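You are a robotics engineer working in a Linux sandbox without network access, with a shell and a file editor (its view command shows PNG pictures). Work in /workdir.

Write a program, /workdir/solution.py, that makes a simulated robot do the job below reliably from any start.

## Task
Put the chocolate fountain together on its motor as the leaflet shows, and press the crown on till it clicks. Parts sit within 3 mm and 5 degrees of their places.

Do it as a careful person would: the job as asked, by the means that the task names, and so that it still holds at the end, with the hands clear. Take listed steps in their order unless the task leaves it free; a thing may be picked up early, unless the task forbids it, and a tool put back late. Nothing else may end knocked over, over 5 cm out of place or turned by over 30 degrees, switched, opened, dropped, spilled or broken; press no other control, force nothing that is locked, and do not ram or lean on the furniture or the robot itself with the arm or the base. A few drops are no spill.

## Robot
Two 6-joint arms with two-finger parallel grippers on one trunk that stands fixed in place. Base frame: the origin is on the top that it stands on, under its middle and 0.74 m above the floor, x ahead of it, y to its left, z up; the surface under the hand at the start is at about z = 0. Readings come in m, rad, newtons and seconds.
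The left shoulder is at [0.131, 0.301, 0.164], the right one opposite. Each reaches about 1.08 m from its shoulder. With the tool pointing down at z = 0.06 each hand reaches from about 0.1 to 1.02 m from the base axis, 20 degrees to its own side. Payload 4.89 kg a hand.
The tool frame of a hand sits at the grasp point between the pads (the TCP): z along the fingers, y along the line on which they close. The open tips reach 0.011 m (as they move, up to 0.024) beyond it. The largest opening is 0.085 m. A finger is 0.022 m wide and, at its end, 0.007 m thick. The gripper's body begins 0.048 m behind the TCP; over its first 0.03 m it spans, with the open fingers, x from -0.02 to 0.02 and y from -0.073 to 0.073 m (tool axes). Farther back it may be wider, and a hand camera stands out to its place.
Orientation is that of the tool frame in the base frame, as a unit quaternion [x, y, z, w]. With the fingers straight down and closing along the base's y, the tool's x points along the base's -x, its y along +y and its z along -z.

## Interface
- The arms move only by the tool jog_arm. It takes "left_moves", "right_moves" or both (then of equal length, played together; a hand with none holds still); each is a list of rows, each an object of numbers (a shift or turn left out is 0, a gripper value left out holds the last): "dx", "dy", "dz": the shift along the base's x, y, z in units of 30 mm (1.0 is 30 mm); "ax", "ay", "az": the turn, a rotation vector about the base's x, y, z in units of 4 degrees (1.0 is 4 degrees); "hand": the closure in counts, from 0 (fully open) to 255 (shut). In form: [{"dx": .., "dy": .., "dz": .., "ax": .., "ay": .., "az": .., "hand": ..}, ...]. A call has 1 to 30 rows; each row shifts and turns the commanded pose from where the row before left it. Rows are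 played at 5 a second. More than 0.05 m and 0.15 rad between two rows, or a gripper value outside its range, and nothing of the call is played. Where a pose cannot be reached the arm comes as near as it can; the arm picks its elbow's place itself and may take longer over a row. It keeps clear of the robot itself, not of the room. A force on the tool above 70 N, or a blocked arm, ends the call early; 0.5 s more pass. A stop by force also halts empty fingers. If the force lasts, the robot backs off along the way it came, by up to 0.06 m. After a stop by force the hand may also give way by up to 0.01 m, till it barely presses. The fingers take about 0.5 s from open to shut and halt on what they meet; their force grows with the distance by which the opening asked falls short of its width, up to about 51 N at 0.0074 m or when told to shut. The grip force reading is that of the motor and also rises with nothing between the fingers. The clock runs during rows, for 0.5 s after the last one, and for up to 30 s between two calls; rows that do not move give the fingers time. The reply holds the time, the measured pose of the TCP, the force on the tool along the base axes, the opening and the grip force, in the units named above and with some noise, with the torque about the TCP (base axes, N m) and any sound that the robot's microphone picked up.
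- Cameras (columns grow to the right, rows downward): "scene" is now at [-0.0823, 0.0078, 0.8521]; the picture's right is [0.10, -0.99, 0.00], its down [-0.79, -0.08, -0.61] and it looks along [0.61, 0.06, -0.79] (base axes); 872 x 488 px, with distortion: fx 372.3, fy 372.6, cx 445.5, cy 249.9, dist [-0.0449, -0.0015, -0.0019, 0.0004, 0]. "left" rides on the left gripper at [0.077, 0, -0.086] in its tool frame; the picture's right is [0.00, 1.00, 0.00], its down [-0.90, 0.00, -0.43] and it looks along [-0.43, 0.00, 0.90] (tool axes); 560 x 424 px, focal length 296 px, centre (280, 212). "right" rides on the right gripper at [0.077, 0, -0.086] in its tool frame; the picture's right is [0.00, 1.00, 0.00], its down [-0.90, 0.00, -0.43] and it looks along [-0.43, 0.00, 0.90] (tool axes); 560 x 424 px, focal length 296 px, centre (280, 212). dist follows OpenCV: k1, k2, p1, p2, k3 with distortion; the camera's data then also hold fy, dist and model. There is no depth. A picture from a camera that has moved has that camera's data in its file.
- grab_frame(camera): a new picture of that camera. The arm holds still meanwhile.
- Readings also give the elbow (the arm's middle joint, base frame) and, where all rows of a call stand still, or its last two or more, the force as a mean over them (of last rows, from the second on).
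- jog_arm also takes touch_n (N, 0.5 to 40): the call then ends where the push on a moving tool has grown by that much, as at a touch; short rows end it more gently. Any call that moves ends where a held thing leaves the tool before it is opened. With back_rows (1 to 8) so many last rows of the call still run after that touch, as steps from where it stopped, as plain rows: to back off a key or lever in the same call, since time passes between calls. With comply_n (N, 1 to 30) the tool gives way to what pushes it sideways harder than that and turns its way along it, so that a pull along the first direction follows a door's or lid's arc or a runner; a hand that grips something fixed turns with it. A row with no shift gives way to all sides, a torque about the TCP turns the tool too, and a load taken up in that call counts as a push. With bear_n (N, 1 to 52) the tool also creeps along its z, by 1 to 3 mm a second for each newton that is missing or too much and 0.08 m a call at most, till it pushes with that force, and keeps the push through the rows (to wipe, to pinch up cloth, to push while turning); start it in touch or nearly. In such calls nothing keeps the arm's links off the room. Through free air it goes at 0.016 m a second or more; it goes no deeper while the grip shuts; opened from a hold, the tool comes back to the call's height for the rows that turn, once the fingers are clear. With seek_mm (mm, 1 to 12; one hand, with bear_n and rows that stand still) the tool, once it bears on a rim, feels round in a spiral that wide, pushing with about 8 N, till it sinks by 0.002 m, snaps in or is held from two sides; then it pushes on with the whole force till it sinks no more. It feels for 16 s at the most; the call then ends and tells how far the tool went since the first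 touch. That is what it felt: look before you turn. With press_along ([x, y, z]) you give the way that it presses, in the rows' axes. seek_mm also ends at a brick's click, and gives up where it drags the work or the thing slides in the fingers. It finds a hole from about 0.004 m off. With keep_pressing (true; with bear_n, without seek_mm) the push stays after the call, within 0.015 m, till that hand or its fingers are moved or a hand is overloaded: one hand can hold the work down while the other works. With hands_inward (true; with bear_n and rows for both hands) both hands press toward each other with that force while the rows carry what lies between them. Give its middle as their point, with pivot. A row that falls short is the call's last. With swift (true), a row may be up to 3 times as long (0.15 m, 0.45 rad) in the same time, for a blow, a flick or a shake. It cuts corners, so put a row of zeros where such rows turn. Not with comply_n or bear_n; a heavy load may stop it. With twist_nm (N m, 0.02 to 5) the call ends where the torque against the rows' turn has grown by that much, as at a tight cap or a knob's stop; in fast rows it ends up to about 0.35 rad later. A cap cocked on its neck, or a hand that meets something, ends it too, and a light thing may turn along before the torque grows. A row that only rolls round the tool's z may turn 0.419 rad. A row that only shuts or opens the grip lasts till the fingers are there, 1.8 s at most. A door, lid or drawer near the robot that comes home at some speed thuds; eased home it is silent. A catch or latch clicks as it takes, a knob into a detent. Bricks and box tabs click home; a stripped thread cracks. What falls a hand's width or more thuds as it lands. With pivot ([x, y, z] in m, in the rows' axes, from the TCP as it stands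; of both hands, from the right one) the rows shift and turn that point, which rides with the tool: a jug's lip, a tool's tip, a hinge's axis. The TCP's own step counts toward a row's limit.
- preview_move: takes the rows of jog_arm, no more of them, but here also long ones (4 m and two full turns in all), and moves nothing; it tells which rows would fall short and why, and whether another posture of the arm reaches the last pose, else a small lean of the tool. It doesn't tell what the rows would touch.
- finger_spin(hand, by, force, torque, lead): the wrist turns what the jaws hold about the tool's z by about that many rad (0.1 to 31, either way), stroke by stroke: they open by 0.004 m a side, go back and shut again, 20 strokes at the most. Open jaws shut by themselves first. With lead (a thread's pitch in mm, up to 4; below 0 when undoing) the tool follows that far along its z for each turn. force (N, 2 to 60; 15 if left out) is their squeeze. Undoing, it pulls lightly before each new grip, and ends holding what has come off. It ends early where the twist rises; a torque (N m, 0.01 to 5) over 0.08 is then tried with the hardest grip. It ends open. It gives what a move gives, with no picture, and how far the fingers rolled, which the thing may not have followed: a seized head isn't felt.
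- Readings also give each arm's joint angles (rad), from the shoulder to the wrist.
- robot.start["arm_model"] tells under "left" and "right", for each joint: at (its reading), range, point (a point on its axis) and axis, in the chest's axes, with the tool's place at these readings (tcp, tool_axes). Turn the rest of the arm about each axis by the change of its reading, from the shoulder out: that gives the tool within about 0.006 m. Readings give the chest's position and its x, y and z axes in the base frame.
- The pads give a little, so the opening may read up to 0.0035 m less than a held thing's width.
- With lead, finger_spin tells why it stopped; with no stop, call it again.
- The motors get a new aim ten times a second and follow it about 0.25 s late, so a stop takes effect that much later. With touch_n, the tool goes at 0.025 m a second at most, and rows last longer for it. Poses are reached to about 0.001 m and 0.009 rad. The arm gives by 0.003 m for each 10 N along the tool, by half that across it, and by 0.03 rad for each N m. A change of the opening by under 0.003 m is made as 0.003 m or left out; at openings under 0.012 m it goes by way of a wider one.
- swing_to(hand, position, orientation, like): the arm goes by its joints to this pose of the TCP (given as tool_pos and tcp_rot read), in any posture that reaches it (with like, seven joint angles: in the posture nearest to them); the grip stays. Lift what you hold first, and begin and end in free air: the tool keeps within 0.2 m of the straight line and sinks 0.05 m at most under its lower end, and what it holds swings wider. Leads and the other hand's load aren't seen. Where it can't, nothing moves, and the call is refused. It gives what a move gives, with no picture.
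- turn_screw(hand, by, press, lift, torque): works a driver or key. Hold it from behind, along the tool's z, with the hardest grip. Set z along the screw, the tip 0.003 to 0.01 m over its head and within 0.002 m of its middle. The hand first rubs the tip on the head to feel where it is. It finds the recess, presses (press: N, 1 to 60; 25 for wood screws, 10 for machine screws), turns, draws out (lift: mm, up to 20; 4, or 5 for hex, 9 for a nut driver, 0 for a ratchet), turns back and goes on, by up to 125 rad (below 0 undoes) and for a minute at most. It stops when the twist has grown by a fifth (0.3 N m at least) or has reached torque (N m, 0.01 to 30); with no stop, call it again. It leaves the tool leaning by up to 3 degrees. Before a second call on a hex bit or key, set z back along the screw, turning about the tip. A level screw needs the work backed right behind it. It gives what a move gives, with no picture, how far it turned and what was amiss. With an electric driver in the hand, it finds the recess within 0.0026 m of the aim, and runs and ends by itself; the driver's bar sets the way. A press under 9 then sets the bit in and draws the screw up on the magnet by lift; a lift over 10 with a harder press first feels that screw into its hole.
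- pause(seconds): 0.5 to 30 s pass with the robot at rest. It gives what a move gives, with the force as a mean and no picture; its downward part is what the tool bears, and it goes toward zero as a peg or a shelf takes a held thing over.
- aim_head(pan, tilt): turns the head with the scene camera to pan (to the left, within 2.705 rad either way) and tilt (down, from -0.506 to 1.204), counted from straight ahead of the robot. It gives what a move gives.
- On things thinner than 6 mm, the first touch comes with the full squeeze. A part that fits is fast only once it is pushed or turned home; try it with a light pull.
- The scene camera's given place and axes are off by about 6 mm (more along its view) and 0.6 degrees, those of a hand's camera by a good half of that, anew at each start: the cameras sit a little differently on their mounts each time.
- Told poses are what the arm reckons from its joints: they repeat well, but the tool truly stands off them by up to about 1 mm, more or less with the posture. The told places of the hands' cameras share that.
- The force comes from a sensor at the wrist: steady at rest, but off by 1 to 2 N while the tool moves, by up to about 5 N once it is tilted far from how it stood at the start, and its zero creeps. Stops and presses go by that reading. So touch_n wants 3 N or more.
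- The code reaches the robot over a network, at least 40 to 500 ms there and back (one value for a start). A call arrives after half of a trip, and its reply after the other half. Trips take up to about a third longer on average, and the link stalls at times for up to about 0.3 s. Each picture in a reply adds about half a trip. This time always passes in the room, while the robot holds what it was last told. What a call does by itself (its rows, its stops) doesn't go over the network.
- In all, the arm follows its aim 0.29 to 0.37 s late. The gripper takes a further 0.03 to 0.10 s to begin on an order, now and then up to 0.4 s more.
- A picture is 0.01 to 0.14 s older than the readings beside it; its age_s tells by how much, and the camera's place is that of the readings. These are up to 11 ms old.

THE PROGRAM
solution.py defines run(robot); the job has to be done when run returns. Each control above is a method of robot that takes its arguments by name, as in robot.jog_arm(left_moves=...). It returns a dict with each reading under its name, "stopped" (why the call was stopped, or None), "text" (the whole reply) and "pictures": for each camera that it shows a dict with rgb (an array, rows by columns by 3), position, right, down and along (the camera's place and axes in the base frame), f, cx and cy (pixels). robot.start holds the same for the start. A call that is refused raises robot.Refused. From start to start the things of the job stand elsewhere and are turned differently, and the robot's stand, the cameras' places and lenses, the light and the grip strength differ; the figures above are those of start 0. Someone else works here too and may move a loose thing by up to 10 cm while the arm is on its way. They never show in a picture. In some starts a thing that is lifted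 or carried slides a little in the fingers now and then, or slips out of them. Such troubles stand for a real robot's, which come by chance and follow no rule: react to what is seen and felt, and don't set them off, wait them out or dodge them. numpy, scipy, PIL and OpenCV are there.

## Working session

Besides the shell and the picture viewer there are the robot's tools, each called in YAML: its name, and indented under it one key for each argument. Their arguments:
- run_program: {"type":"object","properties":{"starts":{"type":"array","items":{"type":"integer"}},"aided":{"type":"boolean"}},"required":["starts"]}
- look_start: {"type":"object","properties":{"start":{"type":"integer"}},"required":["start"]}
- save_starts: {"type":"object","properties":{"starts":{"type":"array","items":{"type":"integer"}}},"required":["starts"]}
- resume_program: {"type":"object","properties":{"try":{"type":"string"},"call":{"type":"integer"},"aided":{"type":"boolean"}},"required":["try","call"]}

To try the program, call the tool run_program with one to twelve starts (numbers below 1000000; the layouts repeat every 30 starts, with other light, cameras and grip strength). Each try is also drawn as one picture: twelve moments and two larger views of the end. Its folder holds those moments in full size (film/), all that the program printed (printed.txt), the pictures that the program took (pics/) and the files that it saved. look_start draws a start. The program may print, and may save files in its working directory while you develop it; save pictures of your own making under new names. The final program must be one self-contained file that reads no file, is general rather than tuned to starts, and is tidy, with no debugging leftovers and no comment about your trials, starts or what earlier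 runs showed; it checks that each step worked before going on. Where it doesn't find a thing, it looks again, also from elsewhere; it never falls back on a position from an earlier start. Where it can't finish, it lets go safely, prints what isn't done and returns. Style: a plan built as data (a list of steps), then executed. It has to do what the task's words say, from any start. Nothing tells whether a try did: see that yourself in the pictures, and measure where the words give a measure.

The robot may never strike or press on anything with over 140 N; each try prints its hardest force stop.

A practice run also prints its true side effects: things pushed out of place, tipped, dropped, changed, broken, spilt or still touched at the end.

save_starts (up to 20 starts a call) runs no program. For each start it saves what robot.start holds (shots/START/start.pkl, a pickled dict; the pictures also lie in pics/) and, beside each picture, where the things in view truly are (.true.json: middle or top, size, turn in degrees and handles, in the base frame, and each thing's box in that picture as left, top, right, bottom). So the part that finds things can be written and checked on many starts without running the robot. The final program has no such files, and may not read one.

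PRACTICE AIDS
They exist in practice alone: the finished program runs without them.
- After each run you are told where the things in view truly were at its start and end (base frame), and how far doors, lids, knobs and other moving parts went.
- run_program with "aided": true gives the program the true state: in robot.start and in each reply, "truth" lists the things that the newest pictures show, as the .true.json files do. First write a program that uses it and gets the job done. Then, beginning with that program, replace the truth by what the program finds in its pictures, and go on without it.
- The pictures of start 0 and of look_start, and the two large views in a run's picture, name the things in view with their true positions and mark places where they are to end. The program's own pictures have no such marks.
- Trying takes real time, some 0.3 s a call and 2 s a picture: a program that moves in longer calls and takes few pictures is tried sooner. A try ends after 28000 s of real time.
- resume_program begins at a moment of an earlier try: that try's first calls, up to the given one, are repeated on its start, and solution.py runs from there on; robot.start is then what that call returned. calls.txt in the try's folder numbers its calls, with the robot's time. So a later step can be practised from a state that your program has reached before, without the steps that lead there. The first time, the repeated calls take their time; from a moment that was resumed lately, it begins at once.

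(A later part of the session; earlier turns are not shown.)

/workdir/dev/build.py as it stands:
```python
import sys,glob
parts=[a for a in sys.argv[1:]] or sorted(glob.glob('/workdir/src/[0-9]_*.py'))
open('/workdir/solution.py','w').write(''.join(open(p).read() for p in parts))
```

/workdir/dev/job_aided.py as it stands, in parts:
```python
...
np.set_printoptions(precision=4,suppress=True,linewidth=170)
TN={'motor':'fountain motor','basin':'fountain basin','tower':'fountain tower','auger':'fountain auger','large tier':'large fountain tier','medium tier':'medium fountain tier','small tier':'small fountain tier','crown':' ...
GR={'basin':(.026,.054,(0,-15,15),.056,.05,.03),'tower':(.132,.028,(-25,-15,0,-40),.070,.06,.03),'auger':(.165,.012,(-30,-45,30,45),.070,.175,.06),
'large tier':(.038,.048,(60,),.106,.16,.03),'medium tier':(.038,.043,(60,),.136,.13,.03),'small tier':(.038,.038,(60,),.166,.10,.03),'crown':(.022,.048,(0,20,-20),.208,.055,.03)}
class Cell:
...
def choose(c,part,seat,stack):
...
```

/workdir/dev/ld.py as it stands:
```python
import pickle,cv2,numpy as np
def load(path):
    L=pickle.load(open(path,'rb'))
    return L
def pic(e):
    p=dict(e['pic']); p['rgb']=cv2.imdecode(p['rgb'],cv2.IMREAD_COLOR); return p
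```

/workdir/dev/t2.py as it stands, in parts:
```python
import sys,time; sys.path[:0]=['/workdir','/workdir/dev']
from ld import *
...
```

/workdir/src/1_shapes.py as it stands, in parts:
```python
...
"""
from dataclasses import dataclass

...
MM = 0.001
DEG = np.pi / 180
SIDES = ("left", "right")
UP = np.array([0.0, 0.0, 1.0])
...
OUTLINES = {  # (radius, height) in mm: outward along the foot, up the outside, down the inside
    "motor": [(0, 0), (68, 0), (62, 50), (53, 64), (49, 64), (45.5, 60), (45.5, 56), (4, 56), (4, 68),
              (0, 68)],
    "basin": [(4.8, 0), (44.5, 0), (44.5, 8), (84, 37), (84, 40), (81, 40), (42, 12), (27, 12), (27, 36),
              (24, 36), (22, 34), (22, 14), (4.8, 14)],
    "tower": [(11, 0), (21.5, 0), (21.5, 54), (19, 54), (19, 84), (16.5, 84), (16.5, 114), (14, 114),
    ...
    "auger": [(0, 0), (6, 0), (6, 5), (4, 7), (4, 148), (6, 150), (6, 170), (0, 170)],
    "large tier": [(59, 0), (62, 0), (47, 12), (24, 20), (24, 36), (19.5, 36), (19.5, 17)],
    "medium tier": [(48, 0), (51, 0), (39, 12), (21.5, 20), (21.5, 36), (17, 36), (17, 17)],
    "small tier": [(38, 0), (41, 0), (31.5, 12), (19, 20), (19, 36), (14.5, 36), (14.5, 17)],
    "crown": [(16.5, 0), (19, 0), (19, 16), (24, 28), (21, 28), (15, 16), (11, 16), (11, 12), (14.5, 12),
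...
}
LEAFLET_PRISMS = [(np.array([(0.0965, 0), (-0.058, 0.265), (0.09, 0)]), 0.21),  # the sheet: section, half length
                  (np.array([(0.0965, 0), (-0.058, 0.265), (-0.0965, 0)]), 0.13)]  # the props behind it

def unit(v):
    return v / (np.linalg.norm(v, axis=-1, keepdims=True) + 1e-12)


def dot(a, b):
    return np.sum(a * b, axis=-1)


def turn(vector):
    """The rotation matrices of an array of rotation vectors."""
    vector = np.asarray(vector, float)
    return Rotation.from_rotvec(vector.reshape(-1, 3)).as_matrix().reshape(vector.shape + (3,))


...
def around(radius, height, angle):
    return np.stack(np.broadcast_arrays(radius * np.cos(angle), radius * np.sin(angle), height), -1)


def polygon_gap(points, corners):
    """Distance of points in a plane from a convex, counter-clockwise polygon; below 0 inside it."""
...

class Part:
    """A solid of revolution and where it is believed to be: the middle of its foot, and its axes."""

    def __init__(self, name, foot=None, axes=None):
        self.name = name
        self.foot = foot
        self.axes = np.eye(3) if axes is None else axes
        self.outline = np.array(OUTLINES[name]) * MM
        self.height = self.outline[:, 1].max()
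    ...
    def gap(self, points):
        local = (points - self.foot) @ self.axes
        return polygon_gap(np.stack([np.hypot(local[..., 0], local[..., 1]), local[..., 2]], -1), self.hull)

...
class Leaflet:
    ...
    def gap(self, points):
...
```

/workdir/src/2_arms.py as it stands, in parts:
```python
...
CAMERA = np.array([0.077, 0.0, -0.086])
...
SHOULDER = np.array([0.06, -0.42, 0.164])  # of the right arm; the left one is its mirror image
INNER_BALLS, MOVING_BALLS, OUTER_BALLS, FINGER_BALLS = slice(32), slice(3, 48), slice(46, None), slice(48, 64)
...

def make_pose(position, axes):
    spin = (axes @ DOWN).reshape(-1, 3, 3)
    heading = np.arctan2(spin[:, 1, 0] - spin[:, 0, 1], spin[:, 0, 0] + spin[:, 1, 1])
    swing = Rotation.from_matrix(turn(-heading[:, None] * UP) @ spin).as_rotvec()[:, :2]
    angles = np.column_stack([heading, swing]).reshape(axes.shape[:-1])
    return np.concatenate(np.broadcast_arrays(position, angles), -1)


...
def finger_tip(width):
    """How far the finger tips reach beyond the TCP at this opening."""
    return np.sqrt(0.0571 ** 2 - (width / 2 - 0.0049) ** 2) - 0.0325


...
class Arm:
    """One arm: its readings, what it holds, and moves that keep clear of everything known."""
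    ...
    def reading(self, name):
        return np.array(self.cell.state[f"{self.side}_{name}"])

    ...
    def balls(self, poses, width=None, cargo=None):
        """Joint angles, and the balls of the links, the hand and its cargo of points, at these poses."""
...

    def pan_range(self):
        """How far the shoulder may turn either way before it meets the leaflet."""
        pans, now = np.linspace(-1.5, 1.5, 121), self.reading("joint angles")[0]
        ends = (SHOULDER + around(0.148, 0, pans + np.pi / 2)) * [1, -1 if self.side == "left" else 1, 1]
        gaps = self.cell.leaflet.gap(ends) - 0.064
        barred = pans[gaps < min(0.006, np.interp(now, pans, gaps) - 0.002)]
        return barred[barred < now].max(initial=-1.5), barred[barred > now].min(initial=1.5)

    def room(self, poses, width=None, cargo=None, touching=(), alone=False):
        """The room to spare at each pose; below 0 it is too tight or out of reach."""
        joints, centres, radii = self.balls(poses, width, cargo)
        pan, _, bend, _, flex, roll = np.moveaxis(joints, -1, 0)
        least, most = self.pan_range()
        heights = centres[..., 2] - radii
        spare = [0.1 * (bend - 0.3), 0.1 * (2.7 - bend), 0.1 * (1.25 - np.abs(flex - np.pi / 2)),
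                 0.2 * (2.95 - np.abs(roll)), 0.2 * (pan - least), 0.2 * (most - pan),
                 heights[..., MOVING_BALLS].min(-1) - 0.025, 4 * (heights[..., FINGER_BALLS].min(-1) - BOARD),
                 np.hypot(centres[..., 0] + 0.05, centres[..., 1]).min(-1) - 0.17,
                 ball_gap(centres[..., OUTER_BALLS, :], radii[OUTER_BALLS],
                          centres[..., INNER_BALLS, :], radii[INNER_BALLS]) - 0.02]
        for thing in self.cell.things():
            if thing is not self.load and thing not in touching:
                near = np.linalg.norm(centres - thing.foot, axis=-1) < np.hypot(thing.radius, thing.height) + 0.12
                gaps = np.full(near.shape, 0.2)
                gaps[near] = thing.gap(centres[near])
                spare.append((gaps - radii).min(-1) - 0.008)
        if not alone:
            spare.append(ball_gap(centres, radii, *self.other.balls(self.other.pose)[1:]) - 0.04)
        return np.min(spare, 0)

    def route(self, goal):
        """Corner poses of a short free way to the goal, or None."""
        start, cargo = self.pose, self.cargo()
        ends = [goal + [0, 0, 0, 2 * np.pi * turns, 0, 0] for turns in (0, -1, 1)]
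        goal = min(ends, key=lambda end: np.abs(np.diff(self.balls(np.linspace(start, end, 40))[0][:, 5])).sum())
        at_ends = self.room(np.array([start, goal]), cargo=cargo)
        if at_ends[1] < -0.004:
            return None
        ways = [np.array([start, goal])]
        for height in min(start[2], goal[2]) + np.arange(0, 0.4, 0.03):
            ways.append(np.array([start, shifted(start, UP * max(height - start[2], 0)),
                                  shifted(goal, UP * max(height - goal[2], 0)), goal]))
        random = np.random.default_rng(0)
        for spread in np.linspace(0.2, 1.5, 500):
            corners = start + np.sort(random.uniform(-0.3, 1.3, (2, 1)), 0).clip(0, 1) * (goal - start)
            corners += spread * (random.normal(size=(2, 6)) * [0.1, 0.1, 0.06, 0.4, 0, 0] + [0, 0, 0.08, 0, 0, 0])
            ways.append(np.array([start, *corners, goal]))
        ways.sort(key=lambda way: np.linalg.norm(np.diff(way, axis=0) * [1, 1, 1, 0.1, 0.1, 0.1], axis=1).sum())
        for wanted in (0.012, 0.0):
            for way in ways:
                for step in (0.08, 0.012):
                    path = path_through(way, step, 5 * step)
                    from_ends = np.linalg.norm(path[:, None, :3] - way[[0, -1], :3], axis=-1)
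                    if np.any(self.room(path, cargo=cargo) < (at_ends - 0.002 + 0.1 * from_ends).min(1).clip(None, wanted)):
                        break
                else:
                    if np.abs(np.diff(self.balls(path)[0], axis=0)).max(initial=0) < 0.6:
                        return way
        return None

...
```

View /workdir/pics/a.png

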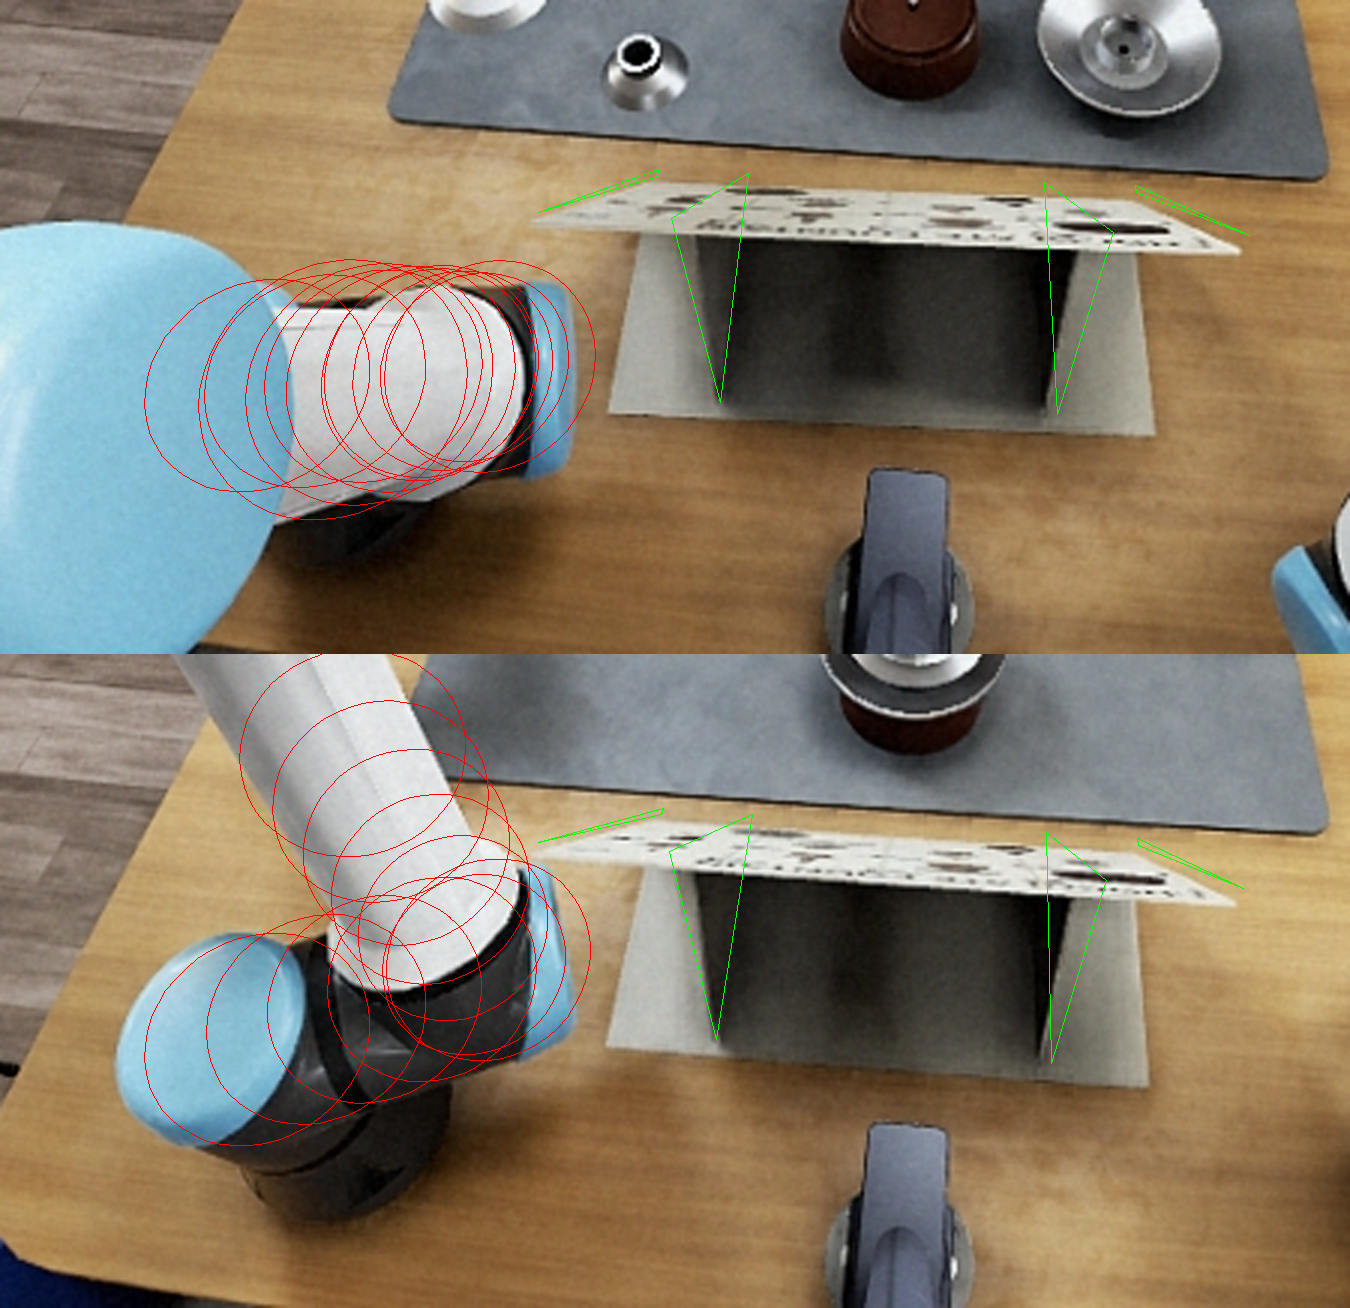

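```bash
cd /workdir && python - <<'E'
p='src/2_arms.py'; s=open(p).read()
a=s.index("    def pan_range(self):"); b=s.index("    def room(self")
s=s[:a]+'''    def shoulder_room(self, pan):
        """The room that the leaflet leaves the shoulder's flat cap on its way to these angles."""
        pans = np.linspace(-1.6, 1.6, 129)
        rim = around(0.052, 0.19, np.arange(8) * np.pi / 4)[:, [0, 2, 1]] @ np.swapaxes(turn(pans[:, None] * UP), 1, 2)
        gaps = self.cell.leaflet.gap((SHOULDER + rim) * [1, -1 if self.side == "left" else 1, 1]).min(-1) - 0.03
        now = np.abs(pans - self.reading("joint angles")[0]).argmin()
        worst = np.concatenate([np.minimum.accumulate(gaps[now::-1])[:0:-1], np.minimum.accumulate(gaps[now:])])
        return np.interp(pan, pans, np.where(worst < gaps[now], worst, gaps))

'''+s[b:]
s=s.replace("        least, most = self.pan_range()\n","").replace("0.2 * (pan - least), 0.2 * (most - pan),","0.2 * (1.6 - np.abs(pan)), self.shoulder_room(pan),")
s=s.replace("for wanted in (0.012, 0.0):","for wanted in (0.012, 0.0, -0.008):").replace("at_ends[1] < -0.004","at_ends[1] < -0.008")
open(p,'w').write(s)
E
python dev/build.py src/1_shapes.py src/2_arms.py dev/job_aided.py && cat > dev/t3.py <<'E'
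import sys,time; sys.path.insert(0,'/workdir'); 
import solution as S, pickle, json, numpy as np
class R: pass
for s in range(0,30):
    r=R(); r.start=pickle.load(open(f'/workdir/shots/{s}/start.pkl','rb')); r.start['truth']=[t for ss in (s,s+30) if ss<40 for c in ('scene','left','right') for t in json.load(open(f'/workdir/shots/{ss}/pics/000_{c}.true.json'))['things']]
    c=S.Cell(r); stack=[c.parts['motor']]; out=[]; t=time.time(); w=1
    if c.leaflet.foot is None: continue
    for n in S.GR:
        if c.parts[n].foot is None: continue
        seat=np.array([*stack[0].foot[:2],S.BOARD+S.GR[n][3]])
        m,arm,take,put,ra,rb=S.choose(c,c.parts[n],seat,stack); out.append(f"{arm.side[0]}{take[5]/S.DEG:.0f}:{ra*1e3:.0f}/{rb*1e3:.0f}"); w=min(w,ra,rb)
        c.parts[n].foot=seat; stack.append(c.parts[n])
    st=[round(float(a.room(a.pose))*1e3) for a in c.arms]
    if w<0.02 or min(st)<15: print(s,out,st,round(time.time()-t,1))
E
python dev/t3.py
```

```text
3 ['l0:48/75', 'l-25:61/75', 'l-30:33/73', 'l60:55/46', 'l60:55/46', 'l60:28/45', 'l0:36/75'] [75, 2] 0.4
19 ['l0:34/75', 'l-25:68/75', 'l-30:44/75', 'l60:42/32', 'l60:33/32', 'l60:19/27', 'l0:71/75'] [75, 40] 0.4
20 ['r0:52/75', 'r-25:67/75', 'r-30:54/74', 'l60:4/23', 'r60:4/26', 'l60:3/24', 'l20:4/45'] [18, 75] 0.4
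24 ['l0:25/72', 'r-25:23/70', 'r-45:4/46', 'l60:30/26', 'l60:29/26', 'r60:26/28', 'l0:71/21'] [75, 14] 0.4
```

```bash
cd /workdir && python - <<'E'
p='src/1_shapes.py'; s=open(p).read()
a=s.index("class Part:")
s=s[:a]+'''def behind_balls(points, eye, centres, radii, skip=0.0):
    """Which points are hidden from the eye by one of the balls that lie farther off than skip."""
    rays = unit(points - eye)
    along = rays @ (centres - eye).T
    aside = dot(centres - eye, centres - eye) - along ** 2
    return ((aside < radii ** 2) & (along > 0) & (along < dot(points - eye, rays)[:, None] - skip)).any(1)


def behind_block(points, eye, normals, offsets):
    """Which points are hidden from the eye by the convex block where normals . x <= offsets."""
    outside, rate = points @ normals.T - offsets, unit(eye - points) @ normals.T + 1e-9
    reach = -outside / rate
    enter, leave = np.where(rate < 0, reach, 0).max(1), np.where(rate > 0, reach, 9).min(1)
    return leave > enter.clip(MM)


class Thing:
    """Something with a known shape and a believed place: the middle of its foot, and its axes."""

    def __init__(self, name):
        self.name, self.foot, self.axes = name, None, np.eye(3)

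    @property
    def axis(self):
        return self.axes[:, 2]

    def point(self, height):
        return self.foot + height * self.axis

    def local(self, points):
        return (points - self.foot) @ self.axes

    def at(self, foot, axes):
        """The same thing, imagined at another place."""
        twin = copy(self)
        twin.foot, twin.axes = foot, axes
        return twin

    def edges(self, eye, spacing):
        """Points on the edges that the eye would see, and their tangents."""
        points, tangents = self.local_edges(self.local(eye), spacing)
        points = self.foot + points @ self.axes.T
        seen = ~self.hides(points, eye)
        return points[seen], tangents[seen] @ self.axes.T


class Part(Thing):
    """A solid of revolution."""

    def __init__(self, name):
        super().__init__(name)
        self.outline = np.array(OUTLINES[name]) * MM
        self.height = self.outline[:, 1].max()
        self.radius = self.outline[:, 0].max()
        self.sides = np.roll(self.outline, -1, 0) - self.outline
        self.normals = unit(self.sides[:, ::-1] * [1, -1])
        section = np.vstack([self.outline, self.outline * [-1, 1]])
        self.hull = section[cv2.convexHull(np.float32(section / MM), returnPoints=False)[:, 0]]

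    def gap(self, points):
        local = self.local(points)
        return polygon_gap(np.stack([np.hypot(local[..., 0], local[..., 1]), local[..., 2]], -1), self.hull)

    def skin(self):
        """Points all over the outside, in the part's own frame."""
        rings = []
        for a, b in zip(self.hull, np.roll(self.hull, -1, 0)):
            for radius, height in np.linspace(a, b, int(np.linalg.norm(b - a) / 0.03) + 1, endpoint=False):
                if radius >= 0:
                    rings.append(around(radius, height, np.linspace(0, 2 * np.pi, int(radius / 0.004) + 4)))
        return np.vstack(rings)

    def local_edges(self, eye, spacing):
        counts = np.ceil(2 * np.pi * self.outline[:, 0] / spacing).astype(int)
        angles = 2 * np.pi * np.concatenate([np.arange(count) / max(count, 1) for count in counts])
        points = [around(*np.repeat(self.outline, counts, 0).T, angles)]
        tangents = [around(1, 0, angles + np.pi / 2)]
        for (radius, height), side, (outward, upward) in zip(self.outline, self.sides, self.normals):
            count = int(np.linalg.norm(side) / spacing)
            if count and radius and outward > 0.1:
                cosine = (radius - upward * (eye[2] - height) / outward) / (np.hypot(*eye[:2]) + 1e-9)
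                if abs(cosine) < 1:
                    share = (np.arange(count) + 0.5) / count
                    for angle in np.arctan2(eye[1], eye[0]) + np.arccos(cosine) * np.array([1, -1]):
                        points.append(around(radius + share * side[0], height + share * side[1], angle))
                        tangents.append(np.tile(around(*unit(side), angle), (count, 1)))
        return np.vstack(points), np.vstack(tangents)

    def hides(self, points, eye):
        """Which points the part hides from the eye: each ray is cut with each cone of the outline."""
        start, ray = self.local(points)[:, None], (unit(eye - points) @ self.axes)[:, None]
        outward, upward = self.normals.T
        level = dot(self.normals, self.outline) - upward * start[..., 2]
        a = outward ** 2 * dot(ray[..., :2], ray[..., :2]) - (upward * ray[..., 2]) ** 2 + 1e-15
        b = outward ** 2 * dot(start[..., :2], ray[..., :2]) + level * upward * ray[..., 2]
        c = outward ** 2 * dot(start[..., :2], start[..., :2]) - level ** 2
        reach = (np.array([1, -1])[:, None, None] * np.sqrt((b * b - a * c).clip(0)) - b) / a
        x, y, z = (start[..., i] + reach * ray[..., i] for i in range(3))
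        radial, axial = np.hypot(x, y) - self.outline[:, 0], z - self.outline[:, 1]
        share = (radial * self.sides[:, 0] + axial * self.sides[:, 1]) / dot(self.sides, self.sides)
        on_cone = (np.abs(radial * outward + axial * upward) < 1e-6) & (share >= 0) & (share <= 1)
        return (on_cone & (reach > 0.7 * MM)).any((0, 2))


class Auger(Part):
    """A shaft with a round flight wound about it."""

    def __init__(self, name):
        super().__init__(name)
        self.radius = 9 * MM
        self.hull = np.array([(9, 0), (9, 170), (-9, 170), (-9, 0)]) * MM

    @staticmethod
    def flight(spacing):
        turns = np.arange(0, 8, spacing / 0.048)
        return (around(7.2 * MM, (10 + 16.25 * turns) * MM, 2 * np.pi * turns),
                unit(around(7.2, 16.25 / (2 * np.pi), 2 * np.pi * (turns + 0.25))))

    def local_edges(self, eye, spacing):
        points, tangents = super().local_edges(eye, spacing)
        middle, along = self.flight(spacing)
        aside = 1.9 * MM * unit(np.cross(along, eye - middle))
        return np.vstack([points, middle + aside, middle - aside]), np.vstack([tangents, along, along])

    def hides(self, points, eye):
        flight = behind_balls(self.local(points), self.local(eye), self.flight(2 * MM)[0], 1.8 * MM, 2 * MM)
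        return flight | super().hides(points, eye)


class Leaflet(Thing):
    """The standing leaflet, a leaning sheet whose printed face looks along its x."""

    height, radius = 0.265, 0.24
    PRISMS = [(np.array([(0.0965, 0), (-0.058, 0.265), (0.094, 0)]), 0.21),  # the sheet: section, half length
              (np.array([(0.094, 0), (-0.045, 0.24), (-0.09, 0)]), 0.128)]  # the props behind it

    def gap(self, points):
        local, gaps = self.local(points), []
        for section, half in self.PRISMS:
            across, beyond = polygon_gap(local[..., ::2], section), np.abs(local[..., 1]) - half
            gaps.append(np.where((across > 0) & (beyond > 0), np.hypot(across, beyond), np.maximum(across, beyond)))
        return np.min(gaps, 0)

    def local_edges(self, eye, spacing):
        half = np.array([0, 0.21, 0])
        front, top, back = np.array([(0.0965, 0, 0), (-0.058, 0, 0.265), (-0.0965, 0, 0)])
        lines = [(middle - half, middle + half) for middle in (front, top, back)]
        lines += [(front + end, far + end) for far in (top, back) for end in (half, -half)]
        points = [np.linspace(a, b, int(np.linalg.norm(b - a) / spacing) + 2)[1:-1] for a, b in lines]
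        return np.vstack(points), np.repeat([unit(b - a) for a, b in lines], [len(p) for p in points], 0)

    def hides(self, points, eye):
        hidden = np.zeros(len(points), bool)
        for section, half in self.PRISMS:
            normals = unit((np.roll(section, -1, 0) - section)[:, ::-1] * [1, -1])
            hidden |= behind_block(self.local(points), self.local(eye),
                                   np.vstack([np.insert(normals, 1, 0, 1), [(0, 1, 0), (0, -1, 0)]]),
                                   np.append(dot(normals, section), [half, half]))
        return hidden


'''
a=s.index("LEAFLET_PRISMS = "); b=s.index("\n\ndef unit")
s=s[:a]+s[b:]
s=s.replace("from dataclasses import dataclass","from copy import copy\nfrom dataclasses import dataclass")
open(p,'w').write(s)
E
cat > src/3_sight.py <<'E'
# ---------------------------------------------------------------------------------------------
# Sight

CAMERAS = ("left", "right", "scene")
DIRECTIONS = 8


class View:
    """A picture, with its camera and whatever of the robot stood in its way."""

    def __init__(self, cell, camera, picture):
        self.cell, self.camera = cell, camera
        self.told_origin = np.array(picture["position"])
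        self.told_axes = Rotation.from_matrix(np.stack([picture[k] for k in ("right", "down", "along")], 1)).as_matrix()
        self.focal = np.array([picture["f"], picture.get("fy", picture["f"])])
        self.centre = np.array([picture["cx"], picture["cy"]]) - 0.5
        self.distortion = picture.get("dist", np.zeros(5))
        self.wobble = np.zeros(6)
        image = cv2.GaussianBlur(np.sqrt(np.float32(picture["rgb"]) + 12), (0, 0), 0.6)
        self.size = np.array(image.shape[1::-1])
        self.slopes = [cv2.Sobel(image, cv2.CV_32F, 1 - i, i, scale=1 / 8) for i in (0, 1)]
        self.grain = 0.1 + 1.5 * np.percentile(np.linalg.norm(self.slopes[0], axis=2), 25)
        self.hand, self.balls = None, []
        for arm in cell.arms:
            _, centres, radii = arm.balls(arm.pose)
            if arm.side == camera:
                self.hand = arm.position, arm.axes, arm.width
                centres, radii = centres[INNER_BALLS], radii[INNER_BALLS]
            self.balls.append((centres, radii))

    def place(self):
        """The camera's origin and axes, corrected for its mount and for this picture's own error."""
        error = self.cell.mounts[self.camera] + self.wobble
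        return self.told_origin + self.told_axes @ error[:3], self.told_axes @ turn(error[3:])

    def project(self, points):
        origin, axes = self.place()
        local = (points - origin) @ axes
        flat = (local[..., :2] / local[..., 2:].clip(0.01)).clip(-1.6, 1.6)
        if self.hand is None:
            (k1, k2, p1, p2, k3), x, y = self.distortion, flat[..., 0], flat[..., 1]
            square = x * x + y * y
            scale = 1 + square * (k1 + square * (k2 + square * k3)) + 2 * (p1 * y + p2 * x)
            flat = np.stack([x * scale + p2 * square, y * scale + p1 * square], -1)
        return self.centre + self.focal * flat

    def shows(self, points, others=()):
        """Which points lie in the picture, with neither the robot nor one of the others before them."""
        eye, pixels = self.place()[0], self.project(points)
        seen = ((pixels > 3) & (pixels < self.size - 4)).all(-1)
        for centres, radii in self.balls:
            seen[seen] = ~behind_balls(points[seen], eye, centres, radii + 0.003)
        if self.hand is not None:
            position, axes, width = self.hand
            y, tip, local = width / 2, finger_tip(width), (points - position) @ axes
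            local[:, 1] = np.abs(local[:, 1])
            for high, low in (((0.0125, y + 0.01, tip + 0.001), (-0.0125, y - 0.001, -0.06)),
                              ((0.021, y + 0.028, tip - 0.027), (-0.021, y - 0.001, -0.06)),
                              ((0.022, 0.075, -0.046), (-0.022, -0.01, -0.09))):
                seen &= ~behind_block(local, CAMERA, np.vstack([np.eye(3), -np.eye(3)]), np.append(high, np.negative(low)))
        for other in others:
            middle, reach = other.point(other.height / 2)[None], np.hypot(other.radius, other.height / 2)
            near = seen & behind_balls(points, eye, middle, reach, -reach)
            if near.any():
                seen[near] = ~other.hides(points[near], eye)
        return seen

    def outline(self, thing, others=(), spacing=3):
        """A thing's visible edge points, some pixels apart, and the edges' normals in the picture."""
        eye = self.place()[0]
        distance = np.linalg.norm(thing.point(thing.height / 2) - eye)
        points, tangents = thing.edges(eye, spacing * distance / self.focal[0])
        seen = self.shows(points, [other for other in others if other.name != thing.name])
        points, tangents = points[seen], tangents[seen]
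        along = self.project(points + 0.1 * MM * tangents) - self.project(points)
        return points, unit(along[:, ::-1] * [1, -1])

    def strength(self, slope_x, slope_y, normal):
        """How clearly, from 0 to 1, colour slopes make an edge with this normal."""
        across = np.linalg.norm(slope_x * normal[0] + slope_y * normal[1], axis=-1)
        along = np.linalg.norm(slope_x * normal[1] - slope_y * normal[0], axis=-1)
        clear = (across - 1.5 * along).clip(0)
        return clear / (clear + self.grain), across

    def nearest_edges(self, points, normals, reach):
        """How far, in pixels along its normal, the best edge near each point lies, and how clear it is."""
        steps = np.arange(-2 * reach - 1, 2 * reach + 1.1, 0.5)
        grid = np.float32(self.project(points)[:, None] + steps[:, None] * normals[:, None])
        slopes = (cv2.remap(slope, grid, None, cv2.INTER_CUBIC) for slope in self.slopes)
        clear, across = self.strength(*slopes, normals.T[..., None, None])
        before, here, after = across[:, :-2], across[:, 1:-1], across[:, 2:]
        offsets = steps[1:-1] + (0.25 * (after - before) / (2 * here - before - after).clip(1e-6)).clip(-0.5, 0.5)
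        merit = clear[:, 1:-1] * (here >= before) * (here > after) * np.exp(-0.5 * (offsets / reach) ** 2)
        best = np.arange(len(points)), merit.argmax(1)
        return offsets[best], merit[best]

    def match(self, thing, others):
        """How well a thing's edges show where it is believed to be, and by how many points."""
        points, normals = self.outline(thing, others)
        return (self.nearest_edges(points, normals, 0.8)[1].mean(), len(points)) if len(points) else (0.0, 0)

    @cached_property
    def edge_maps(self):
        """For each direction, how much clearer an edge is close to each pixel than round about."""
        maps = []
        for angle in np.arange(DIRECTIONS) * np.pi / DIRECTIONS:
            clear, across = self.strength(*self.slopes, np.float32([np.cos(angle), np.sin(angle)]))
            clear = cv2.GaussianBlur(clear, (0, 0), 0.8)
            maps.append(np.pad((clear - 0.6 * cv2.GaussianBlur(clear, (0, 0), 5))[1:-1, 1:-1], 1))
        return np.array(maps)

    def sweep(self, thing, others, shifts, spacing=4):
        """The evidence for the thing at each of these small shifts, and the weight that it carries."""
        points, normals = self.outline(thing, others, spacing)
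        if len(points) < 8:
            return np.zeros(len(shifts)), 0
        chosen = np.linspace(0, len(points) - 1, min(len(points), 120)).astype(int)
        direction = np.round(np.arctan2(normals[chosen, 1], normals[chosen, 0]) / np.pi * DIRECTIONS).astype(int)
        pixels = self.project(points[chosen])
        rates = (self.project(points[chosen] + MM * np.eye(3)[:, None]) - pixels) / MM
        column, row = (np.int32(shifts @ rates[..., i] + pixels[:, i] + 0.5).clip(0, self.size[i] - 1) for i in (0, 1))
        return self.edge_maps[direction % DIRECTIONS, row, column].mean(1), len(points)


def fit(cell, views, things, reaches=(3, 2, 1.4, 1, 1, 0.8), learn=True):
    """Shift and turn the things until their edges lie on those in the views.

    The cell keeps one covariance for all things and camera mounts, so with learn each picture also
    sharpens what is known of the cameras. Without it only the given things are moved.
    """
    known = len(cell.doubt)
    prior = np.diag(np.append(np.zeros(known), np.tile([0.4 * MM] * 3 + [0.001] * 3, len(views)) ** -2.0))
    prior[:known, :known] = np.linalg.inv(cell.doubt)
    free = np.arange(len(prior)) if learn else np.concatenate([cell.slot(thing.name) for thing in things])
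    moved, others = np.zeros(len(prior)), cell.things()
    for reach in reaches:
        normal, pull = prior.copy(), -prior @ moved
        for number, view in enumerate(views):
            eye, axes = view.place()
            for thing in things:
                points, normals = view.outline(thing, others)
                if len(points) < 8:
                    continue
                offsets, merit = view.nearest_edges(points, normals, reach)
                weights = (merit / (0.3 + 0.2 * reach)) ** 2 * min(1, 40 / len(points))
                rate = dot(view.project(points + 0.1 * MM * np.eye(3)[:, None]) - view.project(points), normals).T / (0.1 * MM)
                camera = -np.hstack([rate @ axes, np.cross(points - eye, rate) @ axes])
                jacobian = np.hstack([rate, np.cross(points - thing.foot, rate), camera, camera])
                slots = np.concatenate([cell.slot(thing.name), cell.slot(view.camera), known + 6 * number + np.arange(6)])
                normal[np.ix_(slots, slots)] += jacobian.T @ (weights[:, None] * jacobian)
                pull[slots] += jacobian.T @ (weights * offsets)
        step = np.zeros(len(prior))
        step[free] = np.linalg.solve(normal[np.ix_(free, free)], pull[free])
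        moved += step
        for thing in others if learn else things:
            change = step[cell.slot(thing.name)]
            thing.foot, thing.axes = thing.foot + change[:3], turn(change[3:]) @ thing.axes
        for camera in CAMERAS:
            cell.mounts[camera] += step[cell.slot(camera)]
        for view, change in zip(views, step[known:].reshape(-1, 6)):
            view.wobble += change
    if learn:
        cell.doubt = np.linalg.inv(normal)[:known, :known]


E
sed -i 's/^from dataclasses import dataclass/from dataclasses import dataclass\nfrom functools import cached_property/' src/1_shapes.py
cat > dev/vc.py <<'E'
import sys,glob; sys.path[:0]=['/workdir','/workdir/dev']
from ld import *
exec(''.join(open(f'/workdir/src/{f}').read() for f in ('1_shapes.py','2_arms.py','3_sight.py')))
np.set_printoptions(precision=2,suppress=True,linewidth=170)
TN={'motor':'fountain motor','basin':'fountain basin','tower':'fountain tower','auger':'fountain auger','large tier':'large fountain tier','medium tier':'medium fountain tier','small tier':'small fountain tier','crown':'fountain crown','stand':'auger stand','leaflet':'fountain leaflet'}
RUNS=sorted(glob.glob('/workdir/runs/01[12]_*/log.pkl'))
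class DC:
    def __init__(s):
        s.arms=[Arm(s,x) for x in SIDES]; s.all={n:(Auger if n=='auger' else Part)(n) for n in OUTLINES}; s.leaflet=s.all['leaflet']=Leaflet('leaflet')
        s.names=[*CAMERAS,*s.all]; s.mounts={c:np.zeros(6) for c in CAMERAS}
        s.doubt=np.diag(np.concatenate([[.003]*3+[.005]*3]*2+[[.006]*3+[.01]*3]+[[.01,.01,.0002,.001,.001,1]]*10)**2)
    def slot(s,n): return 6*s.names.index(n)+np.arange(6)
    def things(s): return [t for t in s.all.values() if t.foot is not None]
    def forget(s,n,sig):
        i=s.slot(n); s.doubt[i,:]=0; s.doubt[:,i]=0; s.doubt[i,i]=np.array(sig)**2
    def view(s,e): s.state=e['state']; return View(s,e['cam'],pic(e))
    def truth(s,e,names=None):
        for n,t in s.all.items():
            if TN[n] in e['T'] and (names is None or n in names):
                T=e['T'][TN[n]]; t.foot=np.array(T['centre'])-UP*t.height/2; t.axes=turn(UP*(T['yaw']-90)*DEG)
                if n=='leaflet': t.foot[2]=0
def draw(v,e,things,K=2,others=None):
    im=cv2.resize(pic(e)['rgb'],None,fx=K,fy=K,interpolation=cv2.INTER_CUBIC)
    for t in things:
        P,N=v.outline(t,things if others is None else others)
        if not len(P): continue
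        o,m=v.nearest_edges(P,N,0.8)
        for q,mm in zip(v.project(P),m): cv2.circle(im,tuple(np.int32((q+.5)*K*4)),4,(0,255,0) if mm>.3 else (255,0,0),-1,cv2.LINE_AA,2)
    return im
E
cat > dev/t4.py <<'E'
from vc import *
import time
for r in RUNS[:]:
    L=load(r); S=[e for e in L if e['tag'] in('start','survey')]
    if len(S)<5: continue
    c=DC(); c.truth(S[-1]); T0={t.name:t.foot.copy() for t in c.things()}
    V=[c.view(e) for e in S]; t=time.time()
    fit(c,V,c.things(),(5,5,4,3,2,1.4,1,1,.8))
    print(r[14:26],round(time.time()-t,1),{k:(m*1e3).round(1).tolist() for k,m in c.mounts.items()})
    print('  ',' '.join(f"{t.name[:5]} {((t.foot-T0[t.name])*1e3)[:2].round(1)} {np.average([v.match(t,c.things())[0] for v in V],weights=[v.match(t,c.things())[1]+1e-6 for v in V]):.2f}" for t in c.things()))
    if r==RUNS[0]:
        cv2.imwrite('pics/a.png',np.vstack([np.hstack([draw(V[i],S[i],c.things()) for i in j]) for j in((4,6),(9,12))])[...,::-1])
E
cd /workdir && python dev/t4.py
```

```text
011_start1/l 2.4 {'left': [-4.0, 2.1, -1.9, 5.3, 0.5, -3.9], 'right': [0.9, -2.1, -1.2, -1.3, 3.1, -1.5], 'scene': [3.8, 0.9, 10.3, 3.2, -1.0, 1.4]}
   motor [ 0.  -1.3] 0.65 basin [-0.4 -1.8] 0.62 tower [ 0.3 -1.9] 0.61 auger [-0.8 -0.9] 0.46 large [-0.3 -1.1] 0.69 mediu [-0.3 -1.4] 0.68 small [-0.5 -1. ] 0.70 crown [-0.3 -0.8] 0.61 stand [-0.1 -1.3] 0.82 leafl [-0.9 -0.6] 0.77
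011_start2/l 2.4 {'left': [1.6, -0.4, 9.3, -3.5, -0.1, 1.7], 'right': [1.3, -4.3, 3.1, -0.1, 3.2, 6.6], 'scene': [1.0, 2.5, 14.4, 10.8, -3.5, 9.1]}
   motor [1.5 0. ] 0.64 basin [ 0.7 -0.3] 0.61 tower [ 1.3 -0.7] 0.53 auger [-0.6 -0.1] 0.31 large [ 1.2 -0.7] 0.70 mediu [ 1.1 -0.4] 0.65 small [ 0.9 -0.5] 0.69 crown [ 0.7 -0.3] 0.63 stand [ 0.1 -0.1] 0.80 leafl [0.3 0.2] 0.76
011_start3/l 2.5 {'left': [-4.9, -2.3, -1.7, -1.2, 5.5, -5.1], 'right': [-0.0, 3.0, -8.5, -0.4, -0.6, 4.2], 'scene': [-4.2, -0.1, 6.7, 4.0, 2.5, 12.5]}
   motor [-0.   0.8] 0.61 basin [-0.3  0.6] 0.57 tower [0.2 0.8] 0.52 auger [-0.2  0.1] 0.33 large [-0.1  0.7] 0.67 mediu [-0.1  0.8] 0.60 small [-0.   0.8] 0.65 crown [-0.   0.9] 0.74 stand [-0.2  0.5] 0.75 leafl [-1.5  1.4] 0.79
011_start4/l 2.6 {'left': [-2.1, 4.1, 0.7, -1.0, 2.9, 9.7], 'right': [0.3, 2.4, 6.2, -2.5, -0.7, 4.1], 'scene': [-4.9, 6.8, 1.9, 18.8, 1.3, -5.7]}
   motor [ 1.5 -0.3] 0.61 basin [ 1.7 -0.6] 0.62 tower [ 2.5 -0.6] 0.56 auger [ 0.5 -0.4] 0.44 large [ 1.1 -0.2] 0.65 mediu [1.8 0. ] 0.64 small [ 0.9 -0.5] 0.65 crown [1.3 0.1] 0.60 stand [ 1.5 -1.1] 0.81 leafl [0.2 0.4] 0.80
011_start5/l 2.4 {'left': [1.4, -0.1, -5.6, -1.7, 0.3, 3.9], 'right': [-3.5, -0.1, 7.2, -3.2, -4.0, 5.7], 'scene': [7.8, -2.4, -9.7, 3.6, -4.9, -2.2]}
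   motor [ 0.2 -0.7] 0.62 basin [ 0.6 -0.9] 0.64 tower [ 0.2 -0.5] 0.65 auger [-0.1 -0.7] 0.45 large [0.1 0. ] 0.75 mediu [ 0.1 -0.2] 0.69 small [-0.1 -0.7] 0.69 crown [ 0.  -0.7] 0.70 stand [ 0.  -0.7] 0.80 leafl [-1.1 -1.1] 0.79
011_start6/l 2.4 {'left': [-0.2, 4.4, -2.9, -5.6, 0.9, 6.6], 'right': [0.7, 4.5, 0.4, -1.4, -1.6, 7.2], 'scene': [-0.1, 3.9, 14.1, 4.6, 3.7, -2.6]}
   motor [ 0.8 -0.2] 0.51 basin [-0.4  0.3] 0.51 tower [ 0.8 -0.4] 0.50 auger [-1.3 -0. ] 0.25 large [ 0.7 -0.5] 0.65 mediu [ 0.9 -0.3] 0.55 small [ 0.9 -0. ] 0.55 crown [0.7 0. ] 0.55 stand [-0.2 -0. ] 0.71 leafl [-0.2  0.7] 0.71
012_start20/ 2.5 {'left': [-2.1, 0.1, -0.8, -0.3, -3.5, 2.5], 'right': [1.5, -2.7, -4.6, 2.7, -5.3, 1.9], 'scene': [12.4, -0.1, 6.0, 10.3, -6.3, 9.2]}
   motor [ 0.5 -0.2] 0.64 basin [ 0.1 -0.2] 0.63 tower [ 1.  -1.5] 0.54 auger [-2.5 -1.5] 0.34 large [1.6 0.2] 0.69 mediu [ 1.2 -0.6] 0.65 small [0.8 0.4] 0.70 crown [1.3 0.8] 0.64 stand [ 0.2 -0.6] 0.73 leafl [-1.3  1.1] 0.66
012_start24/ 2.3 {'left': [2.9, 4.2, -0.1, 0.9, -2.1, 4.4], 'right': [-4.8, -2.9, 0.8, 6.3, -0.6, 6.9], 'scene': [2.1, 5.6, 13.6, 2.1, 0.3, 5.8]}
   motor [0.5 0.4] 0.55 basin [0.1 1. ] 0.57 tower [0.2 1. ] 0.49 auger [-1.7  1.1] 0.40 large [-0.1  0.9] 0.61 mediu [-0.   1.3] 0.56 small [0.3 1.5] 0.54 crown [-0.3  1.7] 0.59 stand [0.3 0.7] 0.72 leafl [-0.5  1.1] 0.78
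012_start7/l 2.4 {'left': [-2.5, -0.3, 1.4, 4.9, -5.1, -6.9], 'right': [1.6, -2.2, 0.1, -1.2, 10.7, -0.2], 'scene': [-6.3, 3.0, 6.8, 13.5, -10.7, 5.2]}
   motor [ 0.5 -0.2] 0.64 basin [-0.7 -0.4] 0.65 tower [ 1. -0.] 0.65 auger [-0.8 -0.1] 0.45 large [1.5 0.5] 0.72 mediu [0.6 0.3] 0.69 small [0.3 0.5] 0.70 crown [0.5 0.3] 0.67 stand [-0.6 -0.6] 0.80 leafl [-1.5  0.8] 0.79
012_start9/l 2.4 {'left': [4.5, -2.1, -0.4, -4.3, -1.6, -2.6], 'right': [1.9, -1.4, 5.8, -3.4, 0.4, -5.3], 'scene': [-2.2, 2.6, 9.2, 5.5, -7.4, 12.7]}
   motor [1.7 0.5] 0.63 basin [1.3 0.3] 0.66 tower [ 1.1 -0.1] 0.65 auger [1.1 0.2] 0.45 large [2.1 0.6] 0.67 mediu [2.1 0.6] 0.70 small [1.9 0.7] 0.69 crown [2.3 0.7] 0.60 stand [1.3 0. ] 0.78 leafl [ 0.6 -0.4] 0.76
```

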